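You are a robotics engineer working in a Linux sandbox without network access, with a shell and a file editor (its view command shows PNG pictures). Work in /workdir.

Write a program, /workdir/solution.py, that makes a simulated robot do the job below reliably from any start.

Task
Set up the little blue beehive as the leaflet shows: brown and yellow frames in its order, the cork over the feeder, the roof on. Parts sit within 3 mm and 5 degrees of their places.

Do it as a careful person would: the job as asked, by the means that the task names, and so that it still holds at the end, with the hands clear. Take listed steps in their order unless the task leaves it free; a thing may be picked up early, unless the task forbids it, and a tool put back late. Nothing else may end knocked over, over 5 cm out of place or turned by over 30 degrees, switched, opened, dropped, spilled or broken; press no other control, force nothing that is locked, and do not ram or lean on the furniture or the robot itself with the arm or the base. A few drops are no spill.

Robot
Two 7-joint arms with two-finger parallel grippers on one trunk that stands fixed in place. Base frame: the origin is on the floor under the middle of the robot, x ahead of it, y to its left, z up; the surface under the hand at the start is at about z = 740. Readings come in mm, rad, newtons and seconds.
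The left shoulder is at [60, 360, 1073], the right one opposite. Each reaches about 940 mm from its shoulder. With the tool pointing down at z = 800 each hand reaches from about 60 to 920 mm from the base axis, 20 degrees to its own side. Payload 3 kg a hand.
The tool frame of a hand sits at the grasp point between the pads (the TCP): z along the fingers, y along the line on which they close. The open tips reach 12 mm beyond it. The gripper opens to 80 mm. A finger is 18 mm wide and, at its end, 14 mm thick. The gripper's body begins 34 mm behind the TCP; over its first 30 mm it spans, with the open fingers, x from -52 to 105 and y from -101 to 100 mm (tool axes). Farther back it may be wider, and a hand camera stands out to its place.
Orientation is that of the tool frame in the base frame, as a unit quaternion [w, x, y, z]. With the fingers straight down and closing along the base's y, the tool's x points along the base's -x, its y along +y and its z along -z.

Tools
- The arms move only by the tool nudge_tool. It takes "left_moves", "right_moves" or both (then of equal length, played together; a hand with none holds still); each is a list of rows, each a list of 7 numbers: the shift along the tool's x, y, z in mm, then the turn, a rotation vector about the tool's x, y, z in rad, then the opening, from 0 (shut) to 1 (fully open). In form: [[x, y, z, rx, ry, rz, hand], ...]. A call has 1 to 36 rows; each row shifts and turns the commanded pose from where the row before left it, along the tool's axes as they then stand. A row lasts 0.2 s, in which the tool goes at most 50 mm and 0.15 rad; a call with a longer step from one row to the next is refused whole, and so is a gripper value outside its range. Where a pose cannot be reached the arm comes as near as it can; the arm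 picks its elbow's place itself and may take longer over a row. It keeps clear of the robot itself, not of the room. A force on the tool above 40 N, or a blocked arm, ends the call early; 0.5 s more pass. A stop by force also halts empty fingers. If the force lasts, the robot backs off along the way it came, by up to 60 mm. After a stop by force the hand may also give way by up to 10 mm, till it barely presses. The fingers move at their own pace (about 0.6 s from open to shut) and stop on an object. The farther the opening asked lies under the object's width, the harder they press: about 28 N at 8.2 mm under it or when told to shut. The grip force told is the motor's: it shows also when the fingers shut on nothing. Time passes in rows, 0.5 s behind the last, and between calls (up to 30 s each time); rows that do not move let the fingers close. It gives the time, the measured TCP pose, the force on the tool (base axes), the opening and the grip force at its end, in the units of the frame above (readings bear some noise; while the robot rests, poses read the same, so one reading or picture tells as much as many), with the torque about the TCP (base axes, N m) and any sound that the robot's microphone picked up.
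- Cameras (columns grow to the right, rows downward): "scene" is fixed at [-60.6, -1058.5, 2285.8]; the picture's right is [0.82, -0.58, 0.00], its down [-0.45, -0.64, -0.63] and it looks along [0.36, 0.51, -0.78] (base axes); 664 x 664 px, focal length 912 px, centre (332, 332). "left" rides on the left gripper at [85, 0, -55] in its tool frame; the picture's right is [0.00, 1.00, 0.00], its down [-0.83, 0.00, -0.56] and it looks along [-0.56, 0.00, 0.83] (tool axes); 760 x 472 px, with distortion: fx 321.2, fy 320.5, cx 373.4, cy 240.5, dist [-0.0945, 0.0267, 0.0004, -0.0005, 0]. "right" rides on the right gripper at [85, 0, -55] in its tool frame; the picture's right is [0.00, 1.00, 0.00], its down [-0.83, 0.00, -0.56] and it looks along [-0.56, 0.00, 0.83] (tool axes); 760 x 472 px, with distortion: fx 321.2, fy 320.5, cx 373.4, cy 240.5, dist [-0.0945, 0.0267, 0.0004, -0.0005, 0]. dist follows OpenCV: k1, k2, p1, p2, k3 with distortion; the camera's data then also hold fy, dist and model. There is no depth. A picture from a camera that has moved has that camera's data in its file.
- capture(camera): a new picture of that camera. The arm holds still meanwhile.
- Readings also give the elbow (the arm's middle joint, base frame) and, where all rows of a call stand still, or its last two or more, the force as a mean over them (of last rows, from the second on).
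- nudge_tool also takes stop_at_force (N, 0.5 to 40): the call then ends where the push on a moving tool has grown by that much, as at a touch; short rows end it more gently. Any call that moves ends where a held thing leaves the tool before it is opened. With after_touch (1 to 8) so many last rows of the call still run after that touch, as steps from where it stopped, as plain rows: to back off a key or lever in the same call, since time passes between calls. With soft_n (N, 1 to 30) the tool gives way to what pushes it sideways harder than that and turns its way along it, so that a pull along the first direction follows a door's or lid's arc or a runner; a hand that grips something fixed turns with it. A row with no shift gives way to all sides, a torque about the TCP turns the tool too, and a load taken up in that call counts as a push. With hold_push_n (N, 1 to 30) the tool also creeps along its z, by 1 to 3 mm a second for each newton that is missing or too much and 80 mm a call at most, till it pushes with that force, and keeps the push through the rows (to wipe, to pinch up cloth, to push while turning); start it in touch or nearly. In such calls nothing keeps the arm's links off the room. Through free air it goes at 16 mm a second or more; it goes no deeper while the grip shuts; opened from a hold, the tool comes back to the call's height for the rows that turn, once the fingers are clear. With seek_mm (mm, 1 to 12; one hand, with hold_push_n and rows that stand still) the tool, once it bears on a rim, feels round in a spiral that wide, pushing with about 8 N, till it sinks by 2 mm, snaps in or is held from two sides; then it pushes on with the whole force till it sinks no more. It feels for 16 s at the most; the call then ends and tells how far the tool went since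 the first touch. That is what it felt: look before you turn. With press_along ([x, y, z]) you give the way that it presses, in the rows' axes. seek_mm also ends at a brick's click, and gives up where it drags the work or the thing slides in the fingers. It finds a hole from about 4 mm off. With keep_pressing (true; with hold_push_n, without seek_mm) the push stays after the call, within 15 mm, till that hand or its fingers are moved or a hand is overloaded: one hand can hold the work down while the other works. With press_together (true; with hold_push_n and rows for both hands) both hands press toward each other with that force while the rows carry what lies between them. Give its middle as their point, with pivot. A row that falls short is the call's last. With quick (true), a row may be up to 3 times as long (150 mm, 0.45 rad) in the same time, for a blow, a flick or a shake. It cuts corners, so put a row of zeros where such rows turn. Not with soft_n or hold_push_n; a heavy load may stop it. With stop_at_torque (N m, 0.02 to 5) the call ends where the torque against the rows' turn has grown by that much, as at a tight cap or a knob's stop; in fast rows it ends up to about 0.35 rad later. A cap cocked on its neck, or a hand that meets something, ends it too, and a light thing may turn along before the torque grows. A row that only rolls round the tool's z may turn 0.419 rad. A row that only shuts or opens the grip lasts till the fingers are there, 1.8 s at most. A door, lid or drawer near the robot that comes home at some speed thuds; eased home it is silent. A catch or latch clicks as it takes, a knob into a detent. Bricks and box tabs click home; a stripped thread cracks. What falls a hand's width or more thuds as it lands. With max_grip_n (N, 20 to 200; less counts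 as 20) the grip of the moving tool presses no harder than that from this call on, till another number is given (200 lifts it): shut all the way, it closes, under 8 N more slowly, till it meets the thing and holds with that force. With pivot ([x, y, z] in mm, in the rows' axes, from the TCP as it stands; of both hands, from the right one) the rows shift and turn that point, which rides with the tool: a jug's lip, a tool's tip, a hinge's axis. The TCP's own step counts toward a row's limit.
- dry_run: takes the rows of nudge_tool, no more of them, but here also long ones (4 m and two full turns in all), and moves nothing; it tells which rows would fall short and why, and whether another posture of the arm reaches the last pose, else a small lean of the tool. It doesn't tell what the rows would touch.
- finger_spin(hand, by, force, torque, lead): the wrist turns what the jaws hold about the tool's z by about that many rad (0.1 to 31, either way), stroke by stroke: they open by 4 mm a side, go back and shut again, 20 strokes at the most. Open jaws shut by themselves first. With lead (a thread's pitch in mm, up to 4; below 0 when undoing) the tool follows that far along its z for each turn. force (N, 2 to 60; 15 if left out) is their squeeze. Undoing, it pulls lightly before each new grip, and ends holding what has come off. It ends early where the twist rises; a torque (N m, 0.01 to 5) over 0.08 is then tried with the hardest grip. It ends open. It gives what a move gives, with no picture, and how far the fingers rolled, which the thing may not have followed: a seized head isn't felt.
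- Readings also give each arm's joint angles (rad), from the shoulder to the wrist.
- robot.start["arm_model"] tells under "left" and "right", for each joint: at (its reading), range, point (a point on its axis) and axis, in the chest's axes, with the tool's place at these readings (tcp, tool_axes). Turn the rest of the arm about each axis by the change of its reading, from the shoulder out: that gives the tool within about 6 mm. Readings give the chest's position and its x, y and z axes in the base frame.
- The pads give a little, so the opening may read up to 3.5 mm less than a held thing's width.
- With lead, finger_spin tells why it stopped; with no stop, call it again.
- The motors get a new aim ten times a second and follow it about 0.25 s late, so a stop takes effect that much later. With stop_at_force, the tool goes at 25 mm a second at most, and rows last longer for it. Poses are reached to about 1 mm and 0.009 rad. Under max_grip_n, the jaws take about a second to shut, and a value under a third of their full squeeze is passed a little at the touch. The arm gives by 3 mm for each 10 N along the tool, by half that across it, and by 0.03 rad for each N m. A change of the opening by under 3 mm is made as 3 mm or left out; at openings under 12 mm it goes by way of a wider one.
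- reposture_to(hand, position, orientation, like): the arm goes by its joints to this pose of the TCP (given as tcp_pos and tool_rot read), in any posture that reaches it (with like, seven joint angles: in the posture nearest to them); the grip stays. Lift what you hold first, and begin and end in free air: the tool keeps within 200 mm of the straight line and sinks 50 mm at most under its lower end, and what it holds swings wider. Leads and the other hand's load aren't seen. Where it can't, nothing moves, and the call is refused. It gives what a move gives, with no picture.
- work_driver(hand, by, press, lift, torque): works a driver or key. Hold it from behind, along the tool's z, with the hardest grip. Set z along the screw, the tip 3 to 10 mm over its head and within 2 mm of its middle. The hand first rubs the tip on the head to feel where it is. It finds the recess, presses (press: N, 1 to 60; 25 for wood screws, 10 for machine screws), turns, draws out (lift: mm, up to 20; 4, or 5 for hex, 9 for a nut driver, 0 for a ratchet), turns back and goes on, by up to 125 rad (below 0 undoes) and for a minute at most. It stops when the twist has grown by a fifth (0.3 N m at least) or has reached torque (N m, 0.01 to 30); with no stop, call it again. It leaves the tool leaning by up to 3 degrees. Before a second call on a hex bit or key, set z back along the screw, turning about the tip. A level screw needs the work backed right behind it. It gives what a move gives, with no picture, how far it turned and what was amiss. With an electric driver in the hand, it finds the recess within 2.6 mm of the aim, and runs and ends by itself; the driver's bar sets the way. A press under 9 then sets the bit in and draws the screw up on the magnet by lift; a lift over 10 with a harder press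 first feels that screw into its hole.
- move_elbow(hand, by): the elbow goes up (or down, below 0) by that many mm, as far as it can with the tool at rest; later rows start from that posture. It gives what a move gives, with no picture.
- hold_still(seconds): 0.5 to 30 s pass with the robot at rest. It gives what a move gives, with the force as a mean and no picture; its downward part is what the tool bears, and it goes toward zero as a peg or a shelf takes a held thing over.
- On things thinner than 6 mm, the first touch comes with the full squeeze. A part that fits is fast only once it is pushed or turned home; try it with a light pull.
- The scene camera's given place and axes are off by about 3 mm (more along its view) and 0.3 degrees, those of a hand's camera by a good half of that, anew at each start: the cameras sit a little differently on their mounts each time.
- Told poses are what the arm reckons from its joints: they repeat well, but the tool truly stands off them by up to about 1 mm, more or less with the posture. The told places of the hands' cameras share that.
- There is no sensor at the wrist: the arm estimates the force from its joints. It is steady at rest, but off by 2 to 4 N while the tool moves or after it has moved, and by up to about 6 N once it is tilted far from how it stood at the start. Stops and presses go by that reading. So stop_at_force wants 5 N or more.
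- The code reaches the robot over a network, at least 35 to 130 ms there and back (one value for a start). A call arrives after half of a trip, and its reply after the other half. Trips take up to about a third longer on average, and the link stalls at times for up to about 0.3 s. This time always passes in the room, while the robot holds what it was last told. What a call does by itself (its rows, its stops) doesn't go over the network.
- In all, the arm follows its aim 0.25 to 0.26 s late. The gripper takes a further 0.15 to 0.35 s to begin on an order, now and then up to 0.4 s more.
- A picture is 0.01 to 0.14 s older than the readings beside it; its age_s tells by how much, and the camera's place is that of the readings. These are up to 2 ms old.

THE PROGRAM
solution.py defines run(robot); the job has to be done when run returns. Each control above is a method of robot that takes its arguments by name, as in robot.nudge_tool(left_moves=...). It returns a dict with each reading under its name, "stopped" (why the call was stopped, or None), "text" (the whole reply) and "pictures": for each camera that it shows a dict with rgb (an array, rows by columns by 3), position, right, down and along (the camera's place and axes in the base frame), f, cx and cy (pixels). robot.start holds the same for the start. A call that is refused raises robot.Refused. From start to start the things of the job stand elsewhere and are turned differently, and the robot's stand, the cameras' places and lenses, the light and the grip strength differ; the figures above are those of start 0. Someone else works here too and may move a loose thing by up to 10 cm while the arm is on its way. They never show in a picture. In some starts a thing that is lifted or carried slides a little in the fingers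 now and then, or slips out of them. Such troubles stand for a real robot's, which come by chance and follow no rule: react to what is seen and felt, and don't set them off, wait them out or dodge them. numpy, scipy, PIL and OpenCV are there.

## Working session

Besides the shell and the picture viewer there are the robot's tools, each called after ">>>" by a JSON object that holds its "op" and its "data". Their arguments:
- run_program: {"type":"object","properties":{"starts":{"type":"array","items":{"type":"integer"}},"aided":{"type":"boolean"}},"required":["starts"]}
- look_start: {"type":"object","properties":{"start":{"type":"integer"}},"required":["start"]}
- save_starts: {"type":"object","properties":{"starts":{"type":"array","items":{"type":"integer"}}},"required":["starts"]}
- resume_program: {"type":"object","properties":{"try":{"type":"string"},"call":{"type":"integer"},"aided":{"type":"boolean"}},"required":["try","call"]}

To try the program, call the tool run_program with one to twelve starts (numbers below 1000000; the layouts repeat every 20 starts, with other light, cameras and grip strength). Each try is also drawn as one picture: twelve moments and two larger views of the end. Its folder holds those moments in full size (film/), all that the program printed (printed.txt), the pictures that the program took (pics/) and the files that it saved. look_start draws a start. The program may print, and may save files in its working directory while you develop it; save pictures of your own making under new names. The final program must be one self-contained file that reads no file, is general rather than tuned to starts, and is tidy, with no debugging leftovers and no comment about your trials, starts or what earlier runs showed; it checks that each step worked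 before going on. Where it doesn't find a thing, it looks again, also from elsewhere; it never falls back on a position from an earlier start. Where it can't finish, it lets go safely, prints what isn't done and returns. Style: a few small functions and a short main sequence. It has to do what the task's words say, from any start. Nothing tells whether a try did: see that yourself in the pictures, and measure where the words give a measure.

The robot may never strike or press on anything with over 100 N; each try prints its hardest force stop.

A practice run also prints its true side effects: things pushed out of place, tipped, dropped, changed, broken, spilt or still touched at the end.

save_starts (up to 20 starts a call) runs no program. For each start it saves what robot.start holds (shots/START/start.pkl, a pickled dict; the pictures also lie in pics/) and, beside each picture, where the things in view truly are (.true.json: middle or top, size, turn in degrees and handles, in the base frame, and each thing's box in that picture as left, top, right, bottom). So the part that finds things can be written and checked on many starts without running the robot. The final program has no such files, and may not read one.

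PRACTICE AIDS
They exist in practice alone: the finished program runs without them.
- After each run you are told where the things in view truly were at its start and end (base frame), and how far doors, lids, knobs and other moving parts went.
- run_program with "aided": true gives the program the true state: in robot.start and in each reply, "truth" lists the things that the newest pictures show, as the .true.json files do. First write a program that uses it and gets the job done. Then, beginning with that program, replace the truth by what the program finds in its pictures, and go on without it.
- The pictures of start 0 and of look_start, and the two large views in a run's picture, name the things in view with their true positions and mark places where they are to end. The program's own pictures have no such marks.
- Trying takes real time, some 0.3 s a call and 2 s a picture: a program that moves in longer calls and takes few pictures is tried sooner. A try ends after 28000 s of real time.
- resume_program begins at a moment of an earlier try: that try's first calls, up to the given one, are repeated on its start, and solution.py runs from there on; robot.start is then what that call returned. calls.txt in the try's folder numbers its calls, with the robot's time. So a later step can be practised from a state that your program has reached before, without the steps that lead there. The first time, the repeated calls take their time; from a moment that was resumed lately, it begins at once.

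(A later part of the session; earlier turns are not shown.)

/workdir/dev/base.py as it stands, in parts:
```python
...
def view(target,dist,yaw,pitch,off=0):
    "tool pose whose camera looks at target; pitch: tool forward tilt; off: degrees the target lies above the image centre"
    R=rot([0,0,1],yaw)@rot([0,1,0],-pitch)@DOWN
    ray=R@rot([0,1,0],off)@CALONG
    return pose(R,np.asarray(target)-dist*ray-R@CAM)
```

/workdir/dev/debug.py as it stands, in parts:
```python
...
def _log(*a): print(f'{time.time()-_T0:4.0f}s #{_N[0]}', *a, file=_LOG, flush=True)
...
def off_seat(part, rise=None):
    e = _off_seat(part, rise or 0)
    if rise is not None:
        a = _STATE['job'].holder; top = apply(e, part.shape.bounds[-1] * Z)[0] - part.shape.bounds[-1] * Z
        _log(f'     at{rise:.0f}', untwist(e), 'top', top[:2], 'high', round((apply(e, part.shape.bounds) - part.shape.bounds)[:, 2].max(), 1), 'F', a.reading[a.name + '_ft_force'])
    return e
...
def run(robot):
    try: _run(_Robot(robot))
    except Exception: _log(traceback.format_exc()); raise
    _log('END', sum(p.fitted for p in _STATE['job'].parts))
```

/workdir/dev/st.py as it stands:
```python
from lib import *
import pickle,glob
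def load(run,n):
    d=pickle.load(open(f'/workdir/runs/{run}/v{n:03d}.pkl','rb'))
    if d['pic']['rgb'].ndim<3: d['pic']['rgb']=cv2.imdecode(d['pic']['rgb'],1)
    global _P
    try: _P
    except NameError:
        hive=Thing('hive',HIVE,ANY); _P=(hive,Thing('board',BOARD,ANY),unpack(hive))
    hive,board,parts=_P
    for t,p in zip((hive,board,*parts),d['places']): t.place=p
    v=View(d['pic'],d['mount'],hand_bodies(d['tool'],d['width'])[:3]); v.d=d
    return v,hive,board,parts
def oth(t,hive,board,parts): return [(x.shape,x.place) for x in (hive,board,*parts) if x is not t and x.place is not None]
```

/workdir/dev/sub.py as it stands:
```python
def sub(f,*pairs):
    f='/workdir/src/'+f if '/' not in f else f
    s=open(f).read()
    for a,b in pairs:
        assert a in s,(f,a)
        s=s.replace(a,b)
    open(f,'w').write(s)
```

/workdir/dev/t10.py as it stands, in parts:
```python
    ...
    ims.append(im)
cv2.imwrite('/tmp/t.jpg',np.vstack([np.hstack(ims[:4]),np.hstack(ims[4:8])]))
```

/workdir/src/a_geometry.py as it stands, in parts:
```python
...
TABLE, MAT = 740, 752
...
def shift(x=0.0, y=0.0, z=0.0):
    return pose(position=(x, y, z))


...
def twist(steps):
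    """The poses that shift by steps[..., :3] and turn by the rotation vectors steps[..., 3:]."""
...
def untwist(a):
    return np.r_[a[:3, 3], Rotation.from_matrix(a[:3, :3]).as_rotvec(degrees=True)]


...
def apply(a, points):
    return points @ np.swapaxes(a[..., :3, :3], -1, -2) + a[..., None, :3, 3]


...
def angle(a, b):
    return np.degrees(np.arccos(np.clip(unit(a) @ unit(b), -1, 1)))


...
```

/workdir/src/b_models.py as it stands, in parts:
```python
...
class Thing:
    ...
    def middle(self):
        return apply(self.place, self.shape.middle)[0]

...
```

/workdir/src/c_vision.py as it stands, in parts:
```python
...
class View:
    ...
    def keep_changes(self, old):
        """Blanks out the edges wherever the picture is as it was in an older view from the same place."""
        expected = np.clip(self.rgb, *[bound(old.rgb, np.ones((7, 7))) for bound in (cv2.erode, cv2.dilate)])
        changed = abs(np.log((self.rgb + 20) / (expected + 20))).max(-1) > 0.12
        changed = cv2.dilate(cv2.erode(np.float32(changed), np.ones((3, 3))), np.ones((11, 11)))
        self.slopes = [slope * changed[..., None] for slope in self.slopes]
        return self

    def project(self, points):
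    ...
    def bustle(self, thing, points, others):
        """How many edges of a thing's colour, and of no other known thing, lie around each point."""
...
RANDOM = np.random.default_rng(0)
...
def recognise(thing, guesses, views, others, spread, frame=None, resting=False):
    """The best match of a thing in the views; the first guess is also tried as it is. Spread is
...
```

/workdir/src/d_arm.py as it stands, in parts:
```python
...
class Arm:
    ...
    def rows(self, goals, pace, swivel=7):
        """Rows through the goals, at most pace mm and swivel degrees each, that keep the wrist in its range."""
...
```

>>> {"op": "run_program", "data": {"starts": [8,9,10,11,12,16,17,18,19], "aided": true}}

```text
start 8: the program crashed; ended at 682 s after 321 calls; force stops 1, the hardest at 40 N; side effects: none; picture: runs/013_start8/film.png
truly, at the start (base frame, mm): yellow foundation frame middle [845.0, -325.0, 803.0], turned -90.0 degrees; brown comb frame middle [845.0, -205.0, 803.0], turned -90.0 degrees; yellow foundation frame middle [845.0, -365.0, 803.0], turned -90.0 degrees; brown comb frame middle [845.0, -245.0, 803.0], turned -90.0 degrees; brown comb frame middle [845.0, -285.0, 803.0], turned -90.0 degrees; yellow foundation frame middle [845.0, -405.0, 803.0], turned -90.0 degrees; hive feeder middle [579.0, -199.0, 777.0], turned 165.0 degrees; feeder lid middle [699.0, -281.0, 765.0], turned 76.0 degrees; entrance gate middle [644.0, -433.0, 757.0], turned 27.0 degrees; crown board middle [643.0, 309.0, 767.0], turned 119.0 degrees; queen cell plug middle [691.0, -376.0, 775.0], turned -170.0 degrees; cork bung middle [576.0, -351.0, 752.0], turned -168.0 degrees; hive roof middle [882.0, 330.0, 784.0], turned -90.0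 degrees; hive body middle [737.0, 10.0, 818.0], turned -90.0 degrees; hive parts board middle [795.0, 10.0, 793.0], turned -90.0 degrees
truly, at the end (base frame, mm): yellow foundation frame middle [844.0, -238.0, 856.0], turned -80.0 degrees; brown comb frame middle [753.0, 75.0, 829.0], turned -87.0 degrees; yellow foundation frame middle [843.0, -324.0, 853.0], turned -89.0 degrees; brown comb frame middle [752.0, -12.0, 877.0], turned -94.0 degrees; brown comb frame middle [768.0, -162.0, 797.0], turned -90.0 degrees; yellow foundation frame middle [871.0, -389.0, 796.0], turned 0.0 degrees; feeder lid middle [726.0, -197.0, 765.0], turned -111.0 degrees; entrance gate middle [644.0, -433.0, 757.0], turned 27.0 degrees; crown board middle [643.0, 309.0, 767.0], turned 118.0 degrees; queen cell plug middle [691.0, -376.0, 775.0], turned -170.0 degrees; cork bung middle [576.0, -351.0, 752.0], turned -168.0 degrees; hive roof middle [882.0, 330.0, 784.0], turned -90.0 degrees
Traceback (most recent call last):
  File "solution.py", line 1319, in run
    try: _run(_Robot(robot))
         ~~~~^^^^^^^^^^^^^^^
  File "solution.py", line 1336, in _drop_all
    if not job.locate(part): continue
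           ~~~~~~~~~~^^^^^^
  File "solution.py", line 1268, in g
    if after: after(s, r, *a, **k)
              ~~~~~^^^^^^^^^^^^^^^
  File "solution.py", line 1287, in f
    vs = _STATE['views']; e = untwist(off_seat(t)); _log(f'v{vs[-1].n} {tag}', t.name, '' if r else 'FALSE', _q(s, t, vs), t.middle, 'tilt', round(angle(t.place[:3, 2], Z)), _err(t), e if np.linalg.norm(e[:3]) < 40 else '')
                                      ~~~~~~~~^^^
  File "solution.py", line 1308, in off_seat
    e = _off_seat(part, rise or 0)
  File "solution.py", line 891, in off_seat
    errors = [inv(part.base.place @ shift(z=rise) @ part.seat) @ part.place @ turned for turned in part.turns]
                  ~~~~~~~~~~~~~~~~^~~~~~~~~~~~~~~
ValueError: matmul: Input operand 0 does not have enough dimensions (has 0, gufunc core with signature (n?,k),(k,m?)->(n?,m?) requires 1)

start 9: the program crashed; ended at 709 s after 336 calls; force stops 0; side effects: none; picture: runs/013_start9/film.png
truly, at the start (base frame, mm): yellow foundation frame middle [745.0, -275.0, 803.0], turned -90.0 degrees; brown comb frame middle [745.0, -155.0, 803.0], turned -90.0 degrees; yellow foundation frame middle [745.0, -315.0, 803.0], turned -90.0 degrees; brown comb frame middle [745.0, -195.0, 803.0], turned -90.0 degrees; brown comb frame middle [745.0, -235.0, 803.0], turned -90.0 degrees; yellow foundation frame middle [745.0, -355.0, 803.0], turned -90.0 degrees; hive feeder middle [479.0, -125.0, 784.0], turned -64.0 degrees; feeder lid middle [625.0, -420.0, 762.0], turned 67.0 degrees; entrance gate middle [516.0, -208.0, 753.0], turned 90.0 degrees; crown board middle [521.0, 432.0, 767.0], turned -57.0 degrees; queen cell plug middle [492.0, -362.0, 763.0], turned -139.0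 degrees; cork bung middle [479.0, -303.0, 752.0], turned -31.0 degrees; hive roof middle [782.0, 380.0, 784.0], turned -90.0 degrees; hive body middle [637.0, 60.0, 818.0], turned -90.0 degrees; hive parts board middle [695.0, 60.0, 793.0], turned -90.0 degrees
truly, at the end (base frame, mm): yellow foundation frame middle [654.0, 115.0, 876.0], turned -84.0 degrees; brown comb frame middle [655.0, 130.0, 823.0], turned -90.0 degrees; yellow foundation frame middle [722.0, -106.0, 803.0], turned -87.0 degrees; brown comb frame middle [654.0, 38.0, 817.0], turned 59.0 degrees; brown comb frame middle [746.0, -152.0, 850.0], turned -91.0 degrees; yellow foundation frame middle [744.0, -200.0, 854.0], turned -74.0 degrees; hive feeder middle [450.0, -107.0, 788.0], turned -125.0 degrees; feeder lid middle [625.0, -421.0, 762.0], turned 68.0 degrees; entrance gate middle [516.0, -208.0, 753.0], turned 90.0 degrees; crown board middle [521.0, 433.0, 767.0], turned -57.0 degrees; queen cell plug middle [492.0, -362.0, 763.0], turned -139.0 degrees; cork bung middle [479.0, -303.0, 752.0], turned -31.0 degrees; hive roof middle [782.0, 380.0, 784.0], turned -90.0 degrees
Traceback (most recent call last):
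  File "solution.py", line 1319, in run
    try: _run(_Robot(robot))
         ~~~~^^^^^^^^^^^^^^^
  File "solution.py", line 1336, in _drop_all
    if not job.locate(part): continue
           ~~~~~~~~~~^^^^^^
  File "solution.py", line 1268, in g
    if after: after(s, r, *a, **k)
              ~~~~~^^^^^^^^^^^^^^^
  File "solution.py", line 1287, in f
    vs = _STATE['views']; e = untwist(off_seat(t)); _log(f'v{vs[-1].n} {tag}', t.name, '' if r else 'FALSE', _q(s, t, vs), t.middle, 'tilt', round(angle(t.place[:3, 2], Z)), _err(t), e if np.linalg.norm(e[:3]) < 40 else '')
                                      ~~~~~~~~^^^
  File "solution.py", line 1308, in off_seat
    e = _off_seat(part, rise or 0)
  File "solution.py", line 891, in off_seat
    errors = [inv(part.base.place @ shift(z=rise) @ part.seat) @ part.place @ turned for turned in part.turns]
                  ~~~~~~~~~~~~~~~~^~~~~~~~~~~~~~~
ValueError: matmul: Input operand 0 does not have enough dimensions (has 0, gufunc core with signature (n?,k),(k,m?)->(n?,m?) requires 1)

start 10: the program crashed; ended at 181 s after 66 calls; force stops 0; side effects: none; picture: runs/013_start10/film.png
truly, at the start (base frame, mm): yellow foundation frame middle [845.0, -375.0, 803.0], turned -90.0 degrees; brown comb frame middle [845.0, -255.0, 803.0], turned -90.0 degrees; yellow foundation frame middle [845.0, -415.0, 803.0], turned -90.0 degrees; brown comb frame middle [845.0, -295.0, 803.0], turned -90.0 degrees; brown comb frame middle [845.0, -335.0, 803.0], turned -90.0 degrees; yellow foundation frame middle [845.0, -455.0, 803.0], turned -90.0 degrees; hive feeder middle [696.0, -240.0, 789.0], turned -90.0 degrees; feeder lid middle [623.0, -319.0, 765.0], turned 116.0 degrees; entrance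 gate middle [613.0, -181.0, 753.0], turned 66.0 degrees; crown board middle [592.0, 235.0, 765.0], turned -170.0 degrees; queen cell plug middle [595.0, -418.0, 763.0], turned 22.0 degrees; cork bung middle [632.0, -487.0, 764.0], turned -79.0 degrees; hive roof middle [868.0, 333.0, 784.0], turned 97.0 degrees; hive body middle [737.0, -40.0, 818.0], turned -90.0 degrees
truly, at the end (base frame, mm): yellow foundation frame middle [845.0, -375.0, 803.0], turned -90.0 degrees; brown comb frame middle [845.0, -255.0, 803.0], turned -90.0 degrees; yellow foundation frame middle [845.0, -415.0, 803.0], turned -90.0 degrees; brown comb frame middle [845.0, -295.0, 803.0], turned -90.0 degrees; brown comb frame middle [845.0, -335.0, 803.0], turned -90.0 degrees; yellow foundation frame middle [845.0, -455.0, 803.0], turned -90.0 degrees; hive feeder middle [754.0, -126.0, 874.0], turned -89.0 degrees; feeder lid middle [623.0, -319.0, 765.0], turned 116.0 degrees; entrance gate middle [613.0, -181.0, 753.0], turned 66.0 degrees; crown board middle [592.0, 235.0, 765.0], turned -170.0 degrees; queen cell plug middle [595.0, -418.0, 763.0], turned 22.0 degrees; cork bung middle [632.0, -487.0, 764.0], turned -79.0 degrees; hive roof middle [868.0, 333.0, 784.0], turned 97.0 degrees; hive body middle [737.0, -40.0, 818.0], turned -90.0 degrees; hive parts board middle [795.0, -40.0, 793.0], turned -90.0 degrees
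Traceback (most recent call last):
  File "solution.py", line 1319, in run
    try: _run(_Robot(robot))
         ~~~~^^^^^^^^^^^^^^^
  File "solution.py", line 1336, in _drop_all
    if not job.locate(part): continue
           ~~~~~~~~~~^^^^^^
  File "solution.py", line 1268, in g
    if after: after(s, r, *a, **k)
              ~~~~~^^^^^^^^^^^^^^^
  File "solution.py", line 1287, in f
    vs = _STATE['views']; e = untwist(off_seat(t)); _log(f'v{vs[-1].n} {tag}', t.name, '' if r else 'FALSE', _q(s, t, vs), t.middle, 'tilt', round(angle(t.place[:3, 2], Z)), _err(t), e if np.linalg.norm(e[:3]) < 40 else '')
                                      ~~~~~~~~^^^
  File "solution.py", line 1308, in off_seat
    e = _off_seat(part, rise or 0)
  File "solution.py", line 891, in off_seat
    errors = [inv(part.base.place @ shift(z=rise) @ part.seat) @ part.place @ turned for turned in part.turns]
                  ~~~~~~~~~~~~~~~~^~~~~~~~~~~~~~~
ValueError: matmul: Input operand 0 does not have enough dimensions (has 0, gufunc core with signature (n?,k),(k,m?)->(n?,m?) requires 1)

start 11: the program crashed; ended at 756 s after 344 calls; force stops 0; side effects: none; picture: runs/013_start11/film.png
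truly, at the start (base frame, mm): yellow foundation frame middle [745.0, -375.0, 803.0], turned -90.0 degrees; brown comb frame middle [745.0, -255.0, 803.0], turned -90.0 degrees; yellow foundation frame middle [745.0, -415.0, 803.0], turned -90.0 degrees; brown comb frame middle [745.0, -295.0, 803.0], turned -90.0 degrees; brown comb frame middle [745.0, -335.0, 803.0], turned -90.0 degrees; yellow foundation frame middle [745.0, -455.0, 803.0], turned -90.0 degrees; hive feeder middle [635.0, -253.0, 789.0], turned -13.0 degrees; feeder lid middle [491.0, -322.0, 760.0], turned -89.0 degrees; entrance gate middle [624.0, -425.0, 797.0], turned -90.0 degrees; crown board middle [591.0, 315.0, 767.0], turned -77.0 degrees; queen cell plug middle [576.0, -354.0, 775.0], turned -115.0 degrees; cork bung middle [502.0, -412.0, 752.0], turned 135.0 degrees; hive roof middle [782.0, 280.0, 784.0], turned -90.0 degrees; hive body middle [637.0, -40.0, 818.0], turned -90.0 degrees; hive parts board middle [695.0, -40.0, 793.0], turned -90.0 degrees
truly, at the end (base frame, mm): yellow foundation frame middle [656.0, 61.0, 823.0], turned -90.0 degrees; brown comb frame middle [655.0, 30.0, 823.0], turned -90.0 degrees; yellow foundation frame middle [650.0, -126.0, 875.0], turned -97.0 degrees; brown comb frame middle [655.0, -31.0, 823.0], turned -90.0 degrees; brown comb frame middle [655.0, -63.0, 823.0], turned -90.0 degrees; yellow foundation frame middle [697.0, -212.0, 801.0], turned -51.0 degrees; hive feeder middle [655.0, -134.0, 805.0], turned -90.0 degrees; feeder lid middle [547.0, -271.0, 765.0], turned -88.0 degrees; entrance gate middle [558.0, -237.0, 764.0], turned -87.0 degrees; crown board middle [595.0, 238.0, 767.0], turned -84.0 degrees; queen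 cell plug middle [576.0, -354.0, 775.0], turned -115.0 degrees; cork bung middle [502.0, -412.0, 752.0], turned 135.0 degrees; hive roof middle [782.0, 280.0, 784.0], turned -90.0 degrees
Traceback (most recent call last):
  File "solution.py", line 1319, in run
    try: _run(_Robot(robot))
         ~~~~^^^^^^^^^^^^^^^
  File "solution.py", line 1336, in _drop_all
    if not job.locate(part): continue
           ~~~~~~~~~~^^^^^^
  File "solution.py", line 1268, in g
    if after: after(s, r, *a, **k)
              ~~~~~^^^^^^^^^^^^^^^
  File "solution.py", line 1287, in f
    vs = _STATE['views']; e = untwist(off_seat(t)); _log(f'v{vs[-1].n} {tag}', t.name, '' if r else 'FALSE', _q(s, t, vs), t.middle, 'tilt', round(angle(t.place[:3, 2], Z)), _err(t), e if np.linalg.norm(e[:3]) < 40 else '')
                                      ~~~~~~~~^^^
  File "solution.py", line 1308, in off_seat
    e = _off_seat(part, rise or 0)
  File "solution.py", line 891, in off_seat
    errors = [inv(part.base.place @ shift(z=rise) @ part.seat) @ part.place @ turned for turned in part.turns]
                  ~~~~~~~~~~~~~~~~^~~~~~~~~~~~~~~
ValueError: matmul: Input operand 0 does not have enough dimensions (has 0, gufunc core with signature (n?,k),(k,m?)->(n?,m?) requires 1)

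start 12: the program crashed; ended at 809 s after 381 calls; force stops 0; side effects: none; picture: runs/013_start12/film.png
truly, at the start (base frame, mm): yellow foundation frame middle [845.0, -325.0, 803.0], turned -90.0 degrees; brown comb frame middle [845.0, -205.0, 803.0], turned -90.0 degrees; yellow foundation frame middle [845.0, -365.0, 803.0], turned -90.0 degrees; brown comb frame middle [845.0, -245.0, 803.0], turned -90.0 degrees; brown comb frame middle [845.0, -285.0, 803.0], turned -90.0 degrees; yellow foundation frame middle [845.0, -405.0, 803.0], turned -90.0 degrees; hive feeder middle [577.0, -154.0, 783.0], turned 119.0 degrees; feeder lid middle [623.0, -289.0, 765.0], turned 92.0 degrees; entrance gate middle [548.0, -457.0, 745.0], turned -77.0 degrees; crown board middle [675.0, 385.0, 767.0], turned -74.0 degrees; queen cell plug middle [592.0, -393.0, 763.0], turned 107.0 degrees; cork bung middle [646.0, -405.0, 764.0], turned -18.0 degrees; hive roof middle [882.0, 330.0, 784.0], turned -90.0 degrees; hive body middle [737.0, 10.0, 818.0], turned -90.0 degrees; hive parts board middle [795.0, 10.0, 793.0], turned -90.0 degrees
truly, at the end (base frame, mm): brown comb frame middle [755.0, 18.0, 823.0], turned -90.0 degrees; brown comb frame middle [791.0, -136.0, 797.0], turned -90.0 degrees; yellow foundation frame middle [759.0, -166.0, 798.0], turned -88.0 degrees; entrance gate middle [413.0, -226.0, 757.0], turned -102.0 degrees; crown board middle [675.0, 385.0, 767.0], turned -74.0 degrees; queen cell plug middle [592.0, -393.0, 763.0], turned 107.0 degrees; cork bung middle [646.0, -405.0, 764.0], turned -18.0 degrees; hive roof middle [882.0, 330.0, 784.0], turned -90.0 degrees
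Traceback (most recent call last):
  File "solution.py", line 1319, in run
    try: _run(_Robot(robot))
         ~~~~^^^^^^^^^^^^^^^
  File "solution.py", line 1336, in _drop_all
    if not job.locate(part): continue
           ~~~~~~~~~~^^^^^^
  File "solution.py", line 1268, in g
    if after: after(s, r, *a, **k)
              ~~~~~^^^^^^^^^^^^^^^
  File "solution.py", line 1287, in f
    vs = _STATE['views']; e = untwist(off_seat(t)); _log(f'v{vs[-1].n} {tag}', t.name, '' if r else 'FALSE', _q(s, t, vs), t.middle, 'tilt', round(angle(t.place[:3, 2], Z)), _err(t), e if np.linalg.norm(e[:3]) < 40 else '')
                                      ~~~~~~~~^^^
  File "solution.py", line 1308, in off_seat
    e = _off_seat(part, rise or 0)
  File "solution.py", line 891, in off_seat
    errors = [inv(part.base.place @ shift(z=rise) @ part.seat) @ part.place @ turned for turned in part.turns]
                  ~~~~~~~~~~~~~~~~^~~~~~~~~~~~~~~
ValueError: matmul: Input operand 0 does not have enough dimensions (has 0, gufunc core with signature (n?,k),(k,m?)->(n?,m?) requires 1)

start 16: the program crashed; ended at 195 s after 72 calls; force stops 0; side effects: none; picture: runs/013_start16/film.png
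truly, at the start (base frame, mm): yellow foundation frame middle [745.0, -325.0, 803.0], turned -90.0 degrees; brown comb frame middle [745.0, -205.0, 803.0], turned -90.0 degrees; yellow foundation frame middle [745.0, -365.0, 803.0], turned -90.0 degrees; brown comb frame middle [745.0, -245.0, 803.0], turned -90.0 degrees; brown comb frame middle [745.0, -285.0, 803.0], turned -90.0 degrees; yellow foundation frame middle [745.0, -405.0, 803.0], turned -90.0 degrees; hive feeder middle [479.0, -224.0, 782.0], turned -23.0 degrees; feeder lid middle [609.0, -229.0, 765.0], turned -131.0 degrees; entrance gate middle [517.0, -436.0, 750.0], turned -43.0 degrees; crown board middle [529.0, 391.0, 767.0], turned 54.0 degrees; queen cell plug middle [499.0, -373.0, 763.0], turned 113.0 degrees; cork bung middle [575.0, -437.0, 764.0], turned 154.0 degrees; hive roof middle [782.0, 330.0, 784.0], turned -90.0 degrees; hive body middle [637.0, 10.0, 818.0], turned -90.0 degrees
truly, at the end (base frame, mm): yellow foundation frame middle [745.0, -325.0, 803.0], turned -90.0 degrees; brown comb frame middle [745.0, -205.0, 803.0], turned -90.0 degrees; yellow foundation frame middle [745.0, -365.0, 803.0], turned -90.0 degrees; brown comb frame middle [745.0, -245.0, 803.0], turned -90.0 degrees; brown comb frame middle [745.0, -285.0, 803.0], turned -90.0 degrees; yellow foundation frame middle [745.0, -405.0, 803.0], turned -90.0 degrees; hive feeder middle [412.0, -120.0, 762.0], turned 112.0 degrees; feeder lid middle [609.0, -229.0, 765.0], turned -131.0 degrees; entrance gate middle [517.0, -436.0, 750.0], turned -43.0 degrees; crown board middle [529.0, 391.0, 767.0], turned 54.0 degrees; queen cell plug middle [499.0, -373.0, 763.0], turned 113.0 degrees; cork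 bung middle [575.0, -437.0, 764.0], turned 154.0 degrees; hive roof middle [782.0, 330.0, 784.0], turned -90.0 degrees; hive body middle [637.0, 10.0, 818.0], turned -90.0 degrees; hive parts board middle [695.0, 10.0, 793.0], turned -90.0 degrees
truly, parts that move: yellow gift box right front ear turns from 90 (shut) to 0 (open) degrees: -0 at the start, -0 to -0 on the way, -0 at the end; yellow gift box front wall turns from 90 (shut) to 0 (open) degrees: -0 at the start, -0 to -0 on the way, -0 at the end
Traceback (most recent call last):
  File "solution.py", line 1319, in run
    try: _run(_Robot(robot))
         ~~~~^^^^^^^^^^^^^^^
  File "solution.py", line 1336, in _drop_all
    if not job.locate(part): continue
           ~~~~~~~~~~^^^^^^
  File "solution.py", line 1268, in g
    if after: after(s, r, *a, **k)
              ~~~~~^^^^^^^^^^^^^^^
  File "solution.py", line 1287, in f
    vs = _STATE['views']; e = untwist(off_seat(t)); _log(f'v{vs[-1].n} {tag}', t.name, '' if r else 'FALSE', _q(s, t, vs), t.middle, 'tilt', round(angle(t.place[:3, 2], Z)), _err(t), e if np.linalg.norm(e[:3]) < 40 else '')
                                      ~~~~~~~~^^^
  File "solution.py", line 1308, in off_seat
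    e = _off_seat(part, rise or 0)
  File "solution.py", line 891, in off_seat
    errors = [inv(part.base.place @ shift(z=rise) @ part.seat) @ part.place @ turned for turned in part.turns]
                  ~~~~~~~~~~~~~~~~^~~~~~~~~~~~~~~
ValueError: matmul: Input operand 0 does not have enough dimensions (has 0, gufunc core with signature (n?,k),(k,m?)->(n?,m?) requires 1)

start 17: the program crashed; ended at 185 s after 67 calls; force stops 0; side effects: none; picture: runs/013_start17/film.png
truly, at the start (base frame, mm): yellow foundation frame middle [795.0, -325.0, 803.0], turned -90.0 degrees; brown comb frame middle [795.0, -205.0, 803.0], turned -90.0 degrees; yellow foundation frame middle [795.0, -365.0, 803.0], turned -90.0 degrees; brown comb frame middle [795.0, -245.0, 803.0], turned -90.0 degrees; brown comb frame middle [795.0, -285.0, 803.0], turned -90.0 degrees; yellow foundation frame middle [795.0, -405.0, 803.0], turned -90.0 degrees; hive feeder middle [534.0, -166.0, 777.0], turned 5.0 degrees; feeder lid middle [670.0, -239.0, 765.0], turned 101.0 degrees; entrance gate middle [521.0, -459.0, 745.0], turned -74.0 degrees; crown board middle [553.0, 311.0, 766.0], turned 59.0 degrees; queen cell plug middle [550.0, -299.0, 763.0], turned 90.0 degrees; cork bung middle [519.0, -357.0, 752.0], turned -80.0 degrees; hive roof middle [825.0, 373.0, 784.0], turned -97.0 degrees; hive body middle [687.0, 10.0, 818.0], turned -90.0 degrees; hive parts board middle [745.0, 10.0, 793.0], turned -90.0 degrees
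truly, at the end (base frame, mm): yellow foundation frame middle [795.0, -325.0, 803.0], turned -90.0 degrees; brown comb frame middle [795.0, -205.0, 803.0], turned -90.0 degrees; yellow foundation frame middle [795.0, -365.0, 803.0], turned -90.0 degrees; brown comb frame middle [795.0, -245.0, 803.0], turned -90.0 degrees; brown comb frame middle [795.0, -285.0, 803.0], turned -90.0 degrees; yellow foundation frame middle [795.0, -405.0, 803.0], turned -90.0 degrees; hive feeder middle [582.0, -165.0, 800.0], turned -54.0 degrees; feeder lid middle [670.0, -239.0, 765.0], turned 101.0 degrees; entrance gate middle [521.0, -459.0, 745.0], turned -74.0 degrees; crown board middle [553.0, 311.0, 766.0], turned 59.0 degrees; queen cell plug middle [550.0, -299.0, 763.0], turned 90.0 degrees; cork bung middle [519.0, -357.0, 752.0], turned -80.0 degrees; hive roof middle [825.0, 373.0, 784.0], turned -97.0 degrees; hive body middle [687.0, 10.0, 818.0], turned -90.0 degrees; hive parts board middle [745.0, 10.0, 793.0], turned -90.0 degrees
Traceback (most recent call last):
  File "solution.py", line 1319, in run
    try: _run(_Robot(robot))
         ~~~~^^^^^^^^^^^^^^^
  File "solution.py", line 1336, in _drop_all
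    if not job.locate(part): continue
           ~~~~~~~~~~^^^^^^
  File "solution.py", line 1268, in g
    if after: after(s, r, *a, **k)
              ~~~~~^^^^^^^^^^^^^^^
  File "solution.py", line 1287, in f
    vs = _STATE['views']; e = untwist(off_seat(t)); _log(f'v{vs[-1].n} {tag}', t.name, '' if r else 'FALSE', _q(s, t, vs), t.middle, 'tilt', round(angle(t.place[:3, 2], Z)), _err(t), e if np.linalg.norm(e[:3]) < 40 else '')
                                      ~~~~~~~~^^^
  File "solution.py", line 1308, in off_seat
    e = _off_seat(part, rise or 0)
  File "solution.py", line 891, in off_seat
    errors = [inv(part.base.place @ shift(z=rise) @ part.seat) @ part.place @ turned for turned in part.turns]
                  ~~~~~~~~~~~~~~~~^~~~~~~~~~~~~~~
ValueError: matmul: Input operand 0 does not have enough dimensions (has 0, gufunc core with signature (n?,k),(k,m?)->(n?,m?) requires 1)

start 18: the program crashed; ended at 179 s after 66 calls; force stops 0; side effects: none; picture: runs/013_start18/film.png
truly, at the start (base frame, mm): yellow foundation frame middle [795.0, -425.0, 803.0], turned -90.0 degrees; brown comb frame middle [795.0, -305.0, 803.0], turned -90.0 degrees; yellow foundation frame middle [795.0, -465.0, 803.0], turned -90.0 degrees; brown comb frame middle [795.0, -345.0, 803.0], turned -90.0 degrees; brown comb frame middle [795.0, -385.0, 803.0], turned -90.0 degrees; yellow foundation frame middle [795.0, -505.0, 803.0], turned -90.0 degrees; hive feeder middle [624.0, -286.0, 789.0], turned 92.0 degrees; feeder lid middle [645.0, -370.0, 765.0], turned -90.0 degrees; entrance gate middle [553.0, -319.0, 750.0], turned -173.0 degrees; crown board middle [556.0, 215.0, 766.0], turned 115.0 degrees; queen cell plug middle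 [520.0, -415.0, 763.0], turned -132.0 degrees; cork bung middle [557.0, -516.0, 754.0], turned 15.0 degrees; hive roof middle [832.0, 230.0, 784.0], turned -90.0 degrees; hive body middle [687.0, -90.0, 818.0], turned -90.0 degrees
truly, at the end (base frame, mm): yellow foundation frame middle [795.0, -425.0, 803.0], turned -90.0 degrees; brown comb frame middle [795.0, -305.0, 803.0], turned -90.0 degrees; yellow foundation frame middle [795.0, -465.0, 803.0], turned -90.0 degrees; brown comb frame middle [795.0, -345.0, 803.0], turned -90.0 degrees; brown comb frame middle [795.0, -385.0, 803.0], turned -90.0 degrees; yellow foundation frame middle [795.0, -505.0, 803.0], turned -90.0 degrees; hive feeder middle [701.0, -132.0, 850.0], turned -155.0 degrees; feeder lid middle [645.0, -370.0, 765.0], turned -90.0 degrees; entrance gate middle [552.0, -319.0, 750.0], turned -173.0 degrees; crown board middle [556.0, 215.0, 766.0], turned 115.0 degrees; queen cell plug middle [520.0, -415.0, 763.0], turned -132.0 degrees; cork bung middle [557.0, -516.0, 754.0], turned 15.0 degrees; hive roof middle [832.0, 230.0, 784.0], turned -90.0 degrees; hive body middle [687.0, -90.0, 818.0], turned -90.0 degrees; hive parts board middle [745.0, -90.0, 793.0], turned -90.0 degrees
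Traceback (most recent call last):
  File "solution.py", line 1319, in run
    try: _run(_Robot(robot))
         ~~~~^^^^^^^^^^^^^^^
  File "solution.py", line 1336, in _drop_all
    if not job.locate(part): continue
           ~~~~~~~~~~^^^^^^
  File "solution.py", line 1268, in g
    if after: after(s, r, *a, **k)
              ~~~~~^^^^^^^^^^^^^^^
  File "solution.py", line 1287, in f
    vs = _STATE['views']; e = untwist(off_seat(t)); _log(f'v{vs[-1].n} {tag}', t.name, '' if r else 'FALSE', _q(s, t, vs), t.middle, 'tilt', round(angle(t.place[:3, 2], Z)), _err(t), e if np.linalg.norm(e[:3]) < 40 else '')
                                      ~~~~~~~~^^^
  File "solution.py", line 1308, in off_seat
    e = _off_seat(part, rise or 0)
  File "solution.py", line 891, in off_seat
    errors = [inv(part.base.place @ shift(z=rise) @ part.seat) @ part.place @ turned for turned in part.turns]
                  ~~~~~~~~~~~~~~~~^~~~~~~~~~~~~~~
ValueError: matmul: Input operand 0 does not have enough dimensions (has 0, gufunc core with signature (n?,k),(k,m?)->(n?,m?) requires 1)

start 19: the program crashed; ended at 173 s after 67 calls; force stops 0; side effects: none; picture: runs/013_start19/film.png
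truly, at the start (base frame, mm): yellow foundation frame middle [745.0, -325.0, 803.0], turned -90.0 degrees; brown comb frame middle [745.0, -205.0, 803.0], turned -90.0 degrees; yellow foundation frame middle [745.0, -365.0, 803.0], turned -90.0 degrees; brown comb frame middle [745.0, -245.0, 803.0], turned -90.0 degrees; brown comb frame middle [745.0, -285.0, 803.0], turned -90.0 degrees; yellow foundation frame middle [745.0, -405.0, 803.0], turned -90.0 degrees; hive feeder middle [559.0, -186.0, 789.0], turned 0.0 degrees; feeder lid middle [595.0, -270.0, 765.0], turned -90.0 degrees; entrance gate middle [479.0, -233.0, 749.0], turned 90.0 degrees; crown board middle [527.0, 378.0, 767.0], turned -19.0 degrees; queen cell plug middle [523.0, -357.0, 775.0], turned 129.0 degrees; cork bung middle [595.0, -438.0, 764.0], turned 16.0 degrees; hive roof middle [782.0, 330.0, 784.0], turned -90.0 degrees; hive body middle [637.0, 10.0, 818.0], turned -90.0 degrees; hive parts board middle [695.0, 10.0, 793.0], turned -90.0 degrees
truly, at the end (base frame, mm): yellow foundation frame middle [745.0, -325.0, 803.0], turned -90.0 degrees; brown comb frame middle [745.0, -205.0, 803.0], turned -90.0 degrees; yellow foundation frame middle [745.0, -365.0, 803.0], turned -90.0 degrees; brown comb frame middle [745.0, -245.0, 803.0], turned -90.0 degrees; brown comb frame middle [745.0, -285.0, 803.0], turned -90.0 degrees; yellow foundation frame middle [745.0, -405.0, 803.0], turned -90.0 degrees; hive feeder middle [655.0, -87.0, 870.0], turned -90.0 degrees; feeder lid middle [595.0, -270.0, 765.0], turned -90.0 degrees; entrance gate middle [479.0, -233.0, 749.0], turned 90.0 degrees; crown board middle [527.0, 378.0, 767.0], turned -20.0 degrees; queen cell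 plug middle [523.0, -357.0, 775.0], turned 128.0 degrees; cork bung middle [595.0, -438.0, 764.0], turned 16.0 degrees; hive roof middle [782.0, 330.0, 784.0], turned -90.0 degrees; hive body middle [637.0, 10.0, 818.0], turned -90.0 degrees; hive parts board middle [695.0, 10.0, 793.0], turned -90.0 degrees
Traceback (most recent call last):
  File "solution.py", line 1319, in run
    try: _run(_Robot(robot))
         ~~~~^^^^^^^^^^^^^^^
  File "solution.py", line 1336, in _drop_all
    if not job.locate(part): continue
           ~~~~~~~~~~^^^^^^
  File "solution.py", line 1268, in g
    if after: after(s, r, *a, **k)
              ~~~~~^^^^^^^^^^^^^^^
  File "solution.py", line 1287, in f
    vs = _STATE['views']; e = untwist(off_seat(t)); _log(f'v{vs[-1].n} {tag}', t.name, '' if r else 'FALSE', _q(s, t, vs), t.middle, 'tilt', round(angle(t.place[:3, 2], Z)), _err(t), e if np.linalg.norm(e[:3]) < 40 else '')
                                      ~~~~~~~~^^^
  File "solution.py", line 1308, in off_seat
    e = _off_seat(part, rise or 0)
  File "solution.py", line 891, in off_seat
    errors = [inv(part.base.place @ shift(z=rise) @ part.seat) @ part.place @ turned for turned in part.turns]
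                  ~~~~~~~~~~~~~~~~^~~~~~~~~~~~~~~
ValueError: matmul: Input operand 0 does not have enough dimensions (has 0, gufunc core with signature (n?,k),(k,m?)->(n?,m?) requires 1)
```

```bash
cd /workdir/dev; export OMP_NUM_THREADS=1; python3 - <<'E'
from sub import sub
sub('/workdir/dev/debug.py',("_log(traceback.format_exc()); raise","_log(traceback.format_exc()); print('CRASH')"),
("e = untwist(off_seat(t));","e = untwist(off_seat(t)) if t.base.place is not None else np.full(6, 99);"))
E
grep -h -B3 -A2 "40 N\|skip" ../runs/013_start8/log.txt | sed -E 's/ +/ /g' | cut -c1-170 | head -20
cat > dd.py <<'E'
from st import *
NAME={0:'hive feeder',1:'feeder lid',8:'entrance gate',9:'crown board',10:'cork bung',11:'queen cell plug',12:'hive roof',**{k:'brown comb frame' for k in (2,3,4)},**{k:'yellow foundation frame' for k in (5,6,7)}}
def cases(pat='01[34]'):
    out=[]
    for f in sorted(glob.glob(f'/workdir/runs/{pat}*/drops.pkl')):
        run=f.split('/')[3]
        for d in pickle.load(open(f,'rb')):
            tr=lambda ns:[x for n in ns for x in pickle.load(open(f'/workdir/runs/{run}/v{n:03d}.pkl','rb'))['truth'] if x['name']==NAME[d['k']] and 'centre' in x]
            old=np.array([x['centre'] for x in tr(range(1,d['olds'][-1]+1))]); new=tr(d['news']+d['near'])
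            new=[x for x in new if np.linalg.norm(old-x['centre'],axis=1).min()>2.5]
            d['run']=run; d['true']=min(new,key=lambda x:np.linalg.norm(x['centre'][:2]-d['at'][:2,3])) if new else None; out.append(d)
    return out
def setup(d):
    olds=[load(d['run'],n)[0] for n in d['olds']]
    news=[load(d['run'],n)[0].keep_changes(o) for n,o in zip(d['news'],olds)]
    near=[load(d['run'],n)[0] for n in d['near']]
    _,hive,board,parts=load(d['run'],d['near'][-1]); t=parts[d['k']]; t.place=d['guess']
    return t,news,near,oth(t,hive,board,parts)
if __name__=='__main__':
    for i,d in enumerate(cases()):
        x=d['true']; print(i,d['run'][4:],d['k'],d['at'][:2,3].round(),x and (x['centre'],x['tilt']))
E
python3 dd.py
```

```text
 901s #293 PLAN l c1.7 at[ -1. -30. 25.] w14 tilt10 wr-104 st535 rise0 > l c1.3 at[ -1. -30. 25.] w14 tilt10 wr74 st685 rise0 
 913s #300 v100 follow crown board q0.66/1148 moved [ 0.5 0.3 -0. ] err [ 0.6 0. -0.5]
 916s #302 SEIZED width 13.9 q3 [-0.707, 0.812, 0.744]
 924s #304 STOP stopped in row 26 (left hand): the force on the tool passed its limit at 40 N (the readings are from after the stop) None
 924s #304 TROUBLE in put the left arm stopped short (stopped in row 26 (left hand): the force on the tool passed its limit at 40 N (the
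 924s #304 skip the left arm stopped short (stopped in row 26 (left hand): the force on the tool passed its limit at 40 N (the readings are from after the stop); the comm
 929s #306 v101 follow crown board q0.56/873 moved [2.1 0.1 3.7] err [ 0.2 0.2 -0.7]
 940s #309 v102 follow crown board q0.59/857 moved [ 0.4 -0.6 0.5] err [ 0.8 -0.3 0.1]
0 start10 0 [ 755. -136.] ([754.0, -126.0, 874.0], 35)
1 start11 1 [ 539. -269.] ([548.0, -271.0, 765.0], 0)
2 start11 5 [658.  62.] ([656.0, 61.0, 823.0], 0)
3 start11 6 [671. -76.] ([650.0, -126.0, 875.0], 34)
4 start11 7 [ 662. -129.] ([697.0, -212.0, 801.0], 6)
5 start11 8 [ 609. -232.] ([558.0, -237.0, 764.0], 81)
6 start11 9 [611. 198.] ([595.0, 238.0, 767.0], 0)
7 start12 4 [ 790. -116.] ([792.0, -135.0, 797.0], 0)
8 start12 5 [754. 110.] ([756.0, 110.0, 823.0], 0)
9 start12 6 [757.  49.] ([755.0, 59.0, 831.0], 0)
10 start12 7 [ 775. -117.] ([759.0, -166.0, 798.0], 9)
11 start12 8 [528. -80.] ([413.0, -226.0, 757.0], 90)
12 start16 0 [507. -66.] ([412.0, -120.0, 762.0], 90)
13 start17 0 [ 643. -124.] ([582.0, -165.0, 800.0], 90)
14 start18 0 [ 704. -185.] ([701.0, -132.0, 850.0], 101)
15 start19 0 [656. -85.] ([655.0, -87.0, 870.0], 33)
16 start8 1 [735. -99.] ([730.0, -191.0, 765.0], 0)
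17 start8 2 [754.  78.] ([753.0, 75.0, 829.0], 3)
18 start8 3 [755.  17.] ([752.0, -7.0, 878.0], 33)
19 start8 4 [778. -82.] ([768.0, -162.0, 797.0], 13)
20 start8 5 [ 818. -197.] ([844.0, -239.0, 856.0], 41)
21 start8 6 [ 829. -290.] ([843.0, -321.0, 850.0], 72)
22 start8 7 [ 819. -298.] ([843.0, -325.0, 853.0], 47)
23 start9 0 [597. -66.] ([450.0, -107.0, 788.0], 90)
24 start9 3 [654.  66.] ([652.0, 49.0, 878.0], 34)
25 start9 4 [ 723. -167.] ([746.0, -151.0, 850.0], 71)
26 start9 5 [671.  87.] ([652.0, 110.0, 878.0], 38)
27 start9 6 [689. -52.] ([722.0, -106.0, 803.0], 82)
28 start9 7 [ 700. -176.] ([744.0, -201.0, 854.0], 73)
```

```bash
cd /workdir/dev; export OMP_NUM_THREADS=1; cat > dview.py <<'E'
from dd import *
C=cases(); rows=[]
for i in eval(sys.argv[1]):
    d=C[i]; t,news,near,o=setup(d); row=[]
    for v in news+near[:1]:
        im=(255*(np.clip(v.rgb,0,255)/255)**.8)[:,:,::-1]
        keep=(abs(v.slopes[0]).sum(-1)>0)[...,None]
        im=np.ascontiguousarray(np.where(keep,im,im*.25+20).astype(np.uint8))
        if d['true']: cv2.circle(im,tuple(np.int32(v.project(np.array(d['true']['centre'])))),6,(255,0,255),-1)
        row.append(cv2.resize(im,None,fx=.42,fy=.42,interpolation=cv2.INTER_AREA))
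    cv2.putText(row[0],str(i),(5,22),0,.7,(0,255,255),2); rows.append(np.hstack(row))
cv2.imwrite('/tmp/t.jpg',np.vstack(rows))
E
python3 dview.py "(3,4,7,13,14,20,24)"; grep -E "PLAN|SEIZED" ../runs/013_start8/log.txt | tail -3; python3 - <<'E'
from st import *
for n in (98,99,100,101,102):
    v,*_=load('013_start8',n); print(n,v.d['arm'],v.d['tool'][:3,3],v.d['joints'])
E
```

```text
 870s #272   SEIZED width 15.2 q3 [-0.141, 0.962, 0.12]
 901s #293   PLAN l c1.7 at[ -1. -30.  25.] w14 tilt10 wr-104 st535 rise0 > l c1.3 at[ -1. -30.  25.] w14 tilt10 wr74 st685 rise0 
 916s #302   SEIZED width 13.9 q3 [-0.707, 0.812, 0.744]
98 left [ 692.8   -3.9 1008.8] [0.223, 0.677, 0.426, 1.299, -0.279, 1.223, 0.969]
99 left [ 723.6   52.8 1010.4] [-0.01, 0.749, 0.661, 1.269, -0.45, 1.278, -0.62]
100 left [634.6 338.3 811.3] [-0.735, 0.75, 0.782, 1.969, -0.574, 0.855, -2.257]
101 left [ 755.7  -25.6 1003.1] [0.262, 0.836, 0.429, 1.093, -0.436, 1.117, 0.702]
102 left [629.  334.6 884.1] [-0.691, 0.41, 0.728, 2.217, -0.682, 0.562, -2.1]
```

View /tmp/t.jpg

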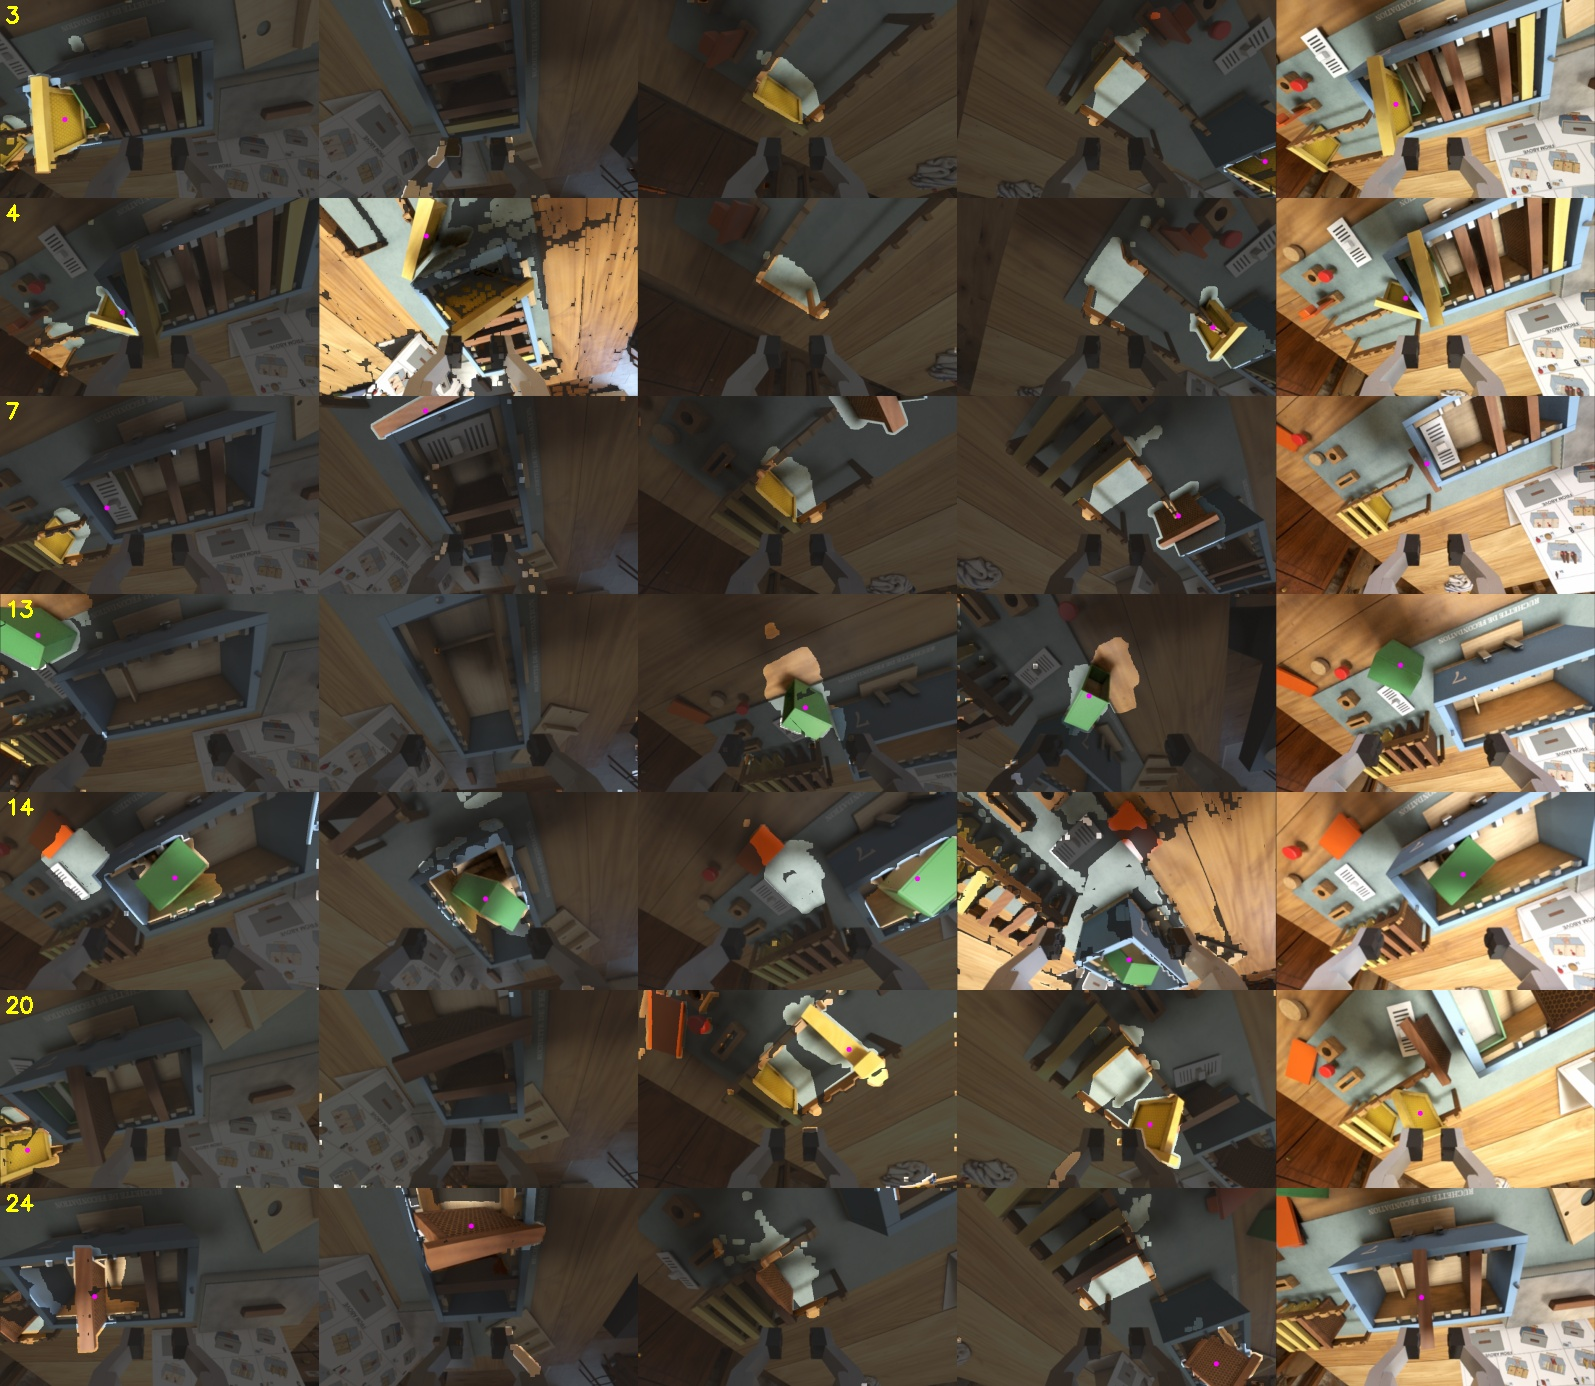

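```bash
cd /workdir/dev; export OMP_NUM_THREADS=1; python3 - <<'E'
from sub import sub
sub('c_vision.py',
('''        expected = np.clip(self.rgb, *[bound(old.rgb, np.ones((7, 7))) for bound in (cv2.erode, cv2.dilate)])
''','''        before = old.rgb * np.median((self.rgb + 1) / (old.rgb + 1), axis=(0, 1))
        expected = np.clip(self.rgb, *[bound(before, np.ones((7, 7))) for bound in (cv2.erode, cv2.dilate)])
'''))
E
cat > tdrop.py <<'E'
from dd import *
import time,lib
from multiprocessing import Pool
C=cases()
exec(open('/workdir/dev/exp.py').read())
def one(a):
    i,seed=a; d=C[i]; t,news,near,o=setup(d); t0=time.time(); lib.RANDOM=globals()['RANDOM']=np.random.default_rng(seed)
    m=attempt(t,news,near,o,d); x=d['true']
    e=np.linalg.norm(apply(m.place,t.shape.middle)[0]-x['centre']); ti=angle(m.place[:3,2],Z)
    return i,d['k'],e<6 and abs(ti-x['tilt'])<8,f"{i}:k{d['k']} e{e:.0f} t{ti:.0f}/{x['tilt']} q{m.quality:.2f}/{m.shown:.0f}",m.quality,time.time()-t0,m.place
ids=eval(sys.argv[1]) if len(sys.argv)>1 else range(len(C))
with Pool(2) as p: R=p.map(one,[(i,s) for i in ids if C[i]['true'] for s in range(int(sys.argv[2]) if len(sys.argv)>2 else 1)],1)
print('ok',sum(r[2] for r in R),'of',len(R),'time %.0f'%np.mean([r[5] for r in R]),'q ok',np.sort([r[4] for r in R if r[2]])[:6]); print('  '.join(r[3] for r in R if not r[2]))
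try: G=pickle.load(open('/tmp/good.pkl','rb'))
except Exception: G={}
G.update({r[0]:r[6] for r in R if r[2]}); pickle.dump(G,open('/tmp/good.pkl','wb'))
E
cat > exp.py <<'E'
def tumbles(thing, views, distance, count):
    spots = RANDOM.uniform(np.r_[thing.middle[:2] - distance, TABLE], np.r_[thing.middle[:2] + distance, 920], size=(5 * count, 3))
    weights = sum(np.sqrt(view.bustle(thing, spots, [])) for view in views) ** 4 + 1e-15
    turns = RANDOM.normal(size=(count, 6)) * RANDOM.exponential(40, (count, 1)) * (0, 0, 0, 1, 1, 1)
    places = twist(turns) @ shift(*-thing.middle) @ thing.place
    places[:, :3, 3] += RANDOM.choice(spots, count, p=weights / weights.sum())
    return places
def attempt(t,news,near,o,d):
    return recognise(t, tumbles(t,news,200,30000), news, o, t.play, resting=True)
E
time python3 tdrop.py
```

```text
ok 20 of 29 time 12 q ok [0.27 0.3  0.34 0.42 0.44 0.47]
2:k5 e7 t8/0 q0.46/636  10:k7 e38 t48/9 q0.24/961  14:k0 e17 t33/101 q0.18/2384  21:k6 e6 t61/72 q0.29/1717  22:k7 e89 t23/47 q0.37/2162  24:k3 e7 t34/34 q0.26/1533  25:k4 e3 t61/71 q0.31/1964  27:k6 e48 t89/82 q0.00/449  28:k7 e8 t69/73 q0.40/1352
real	3m4.953s
user	5m45.631s
sys	0m4.143s
```

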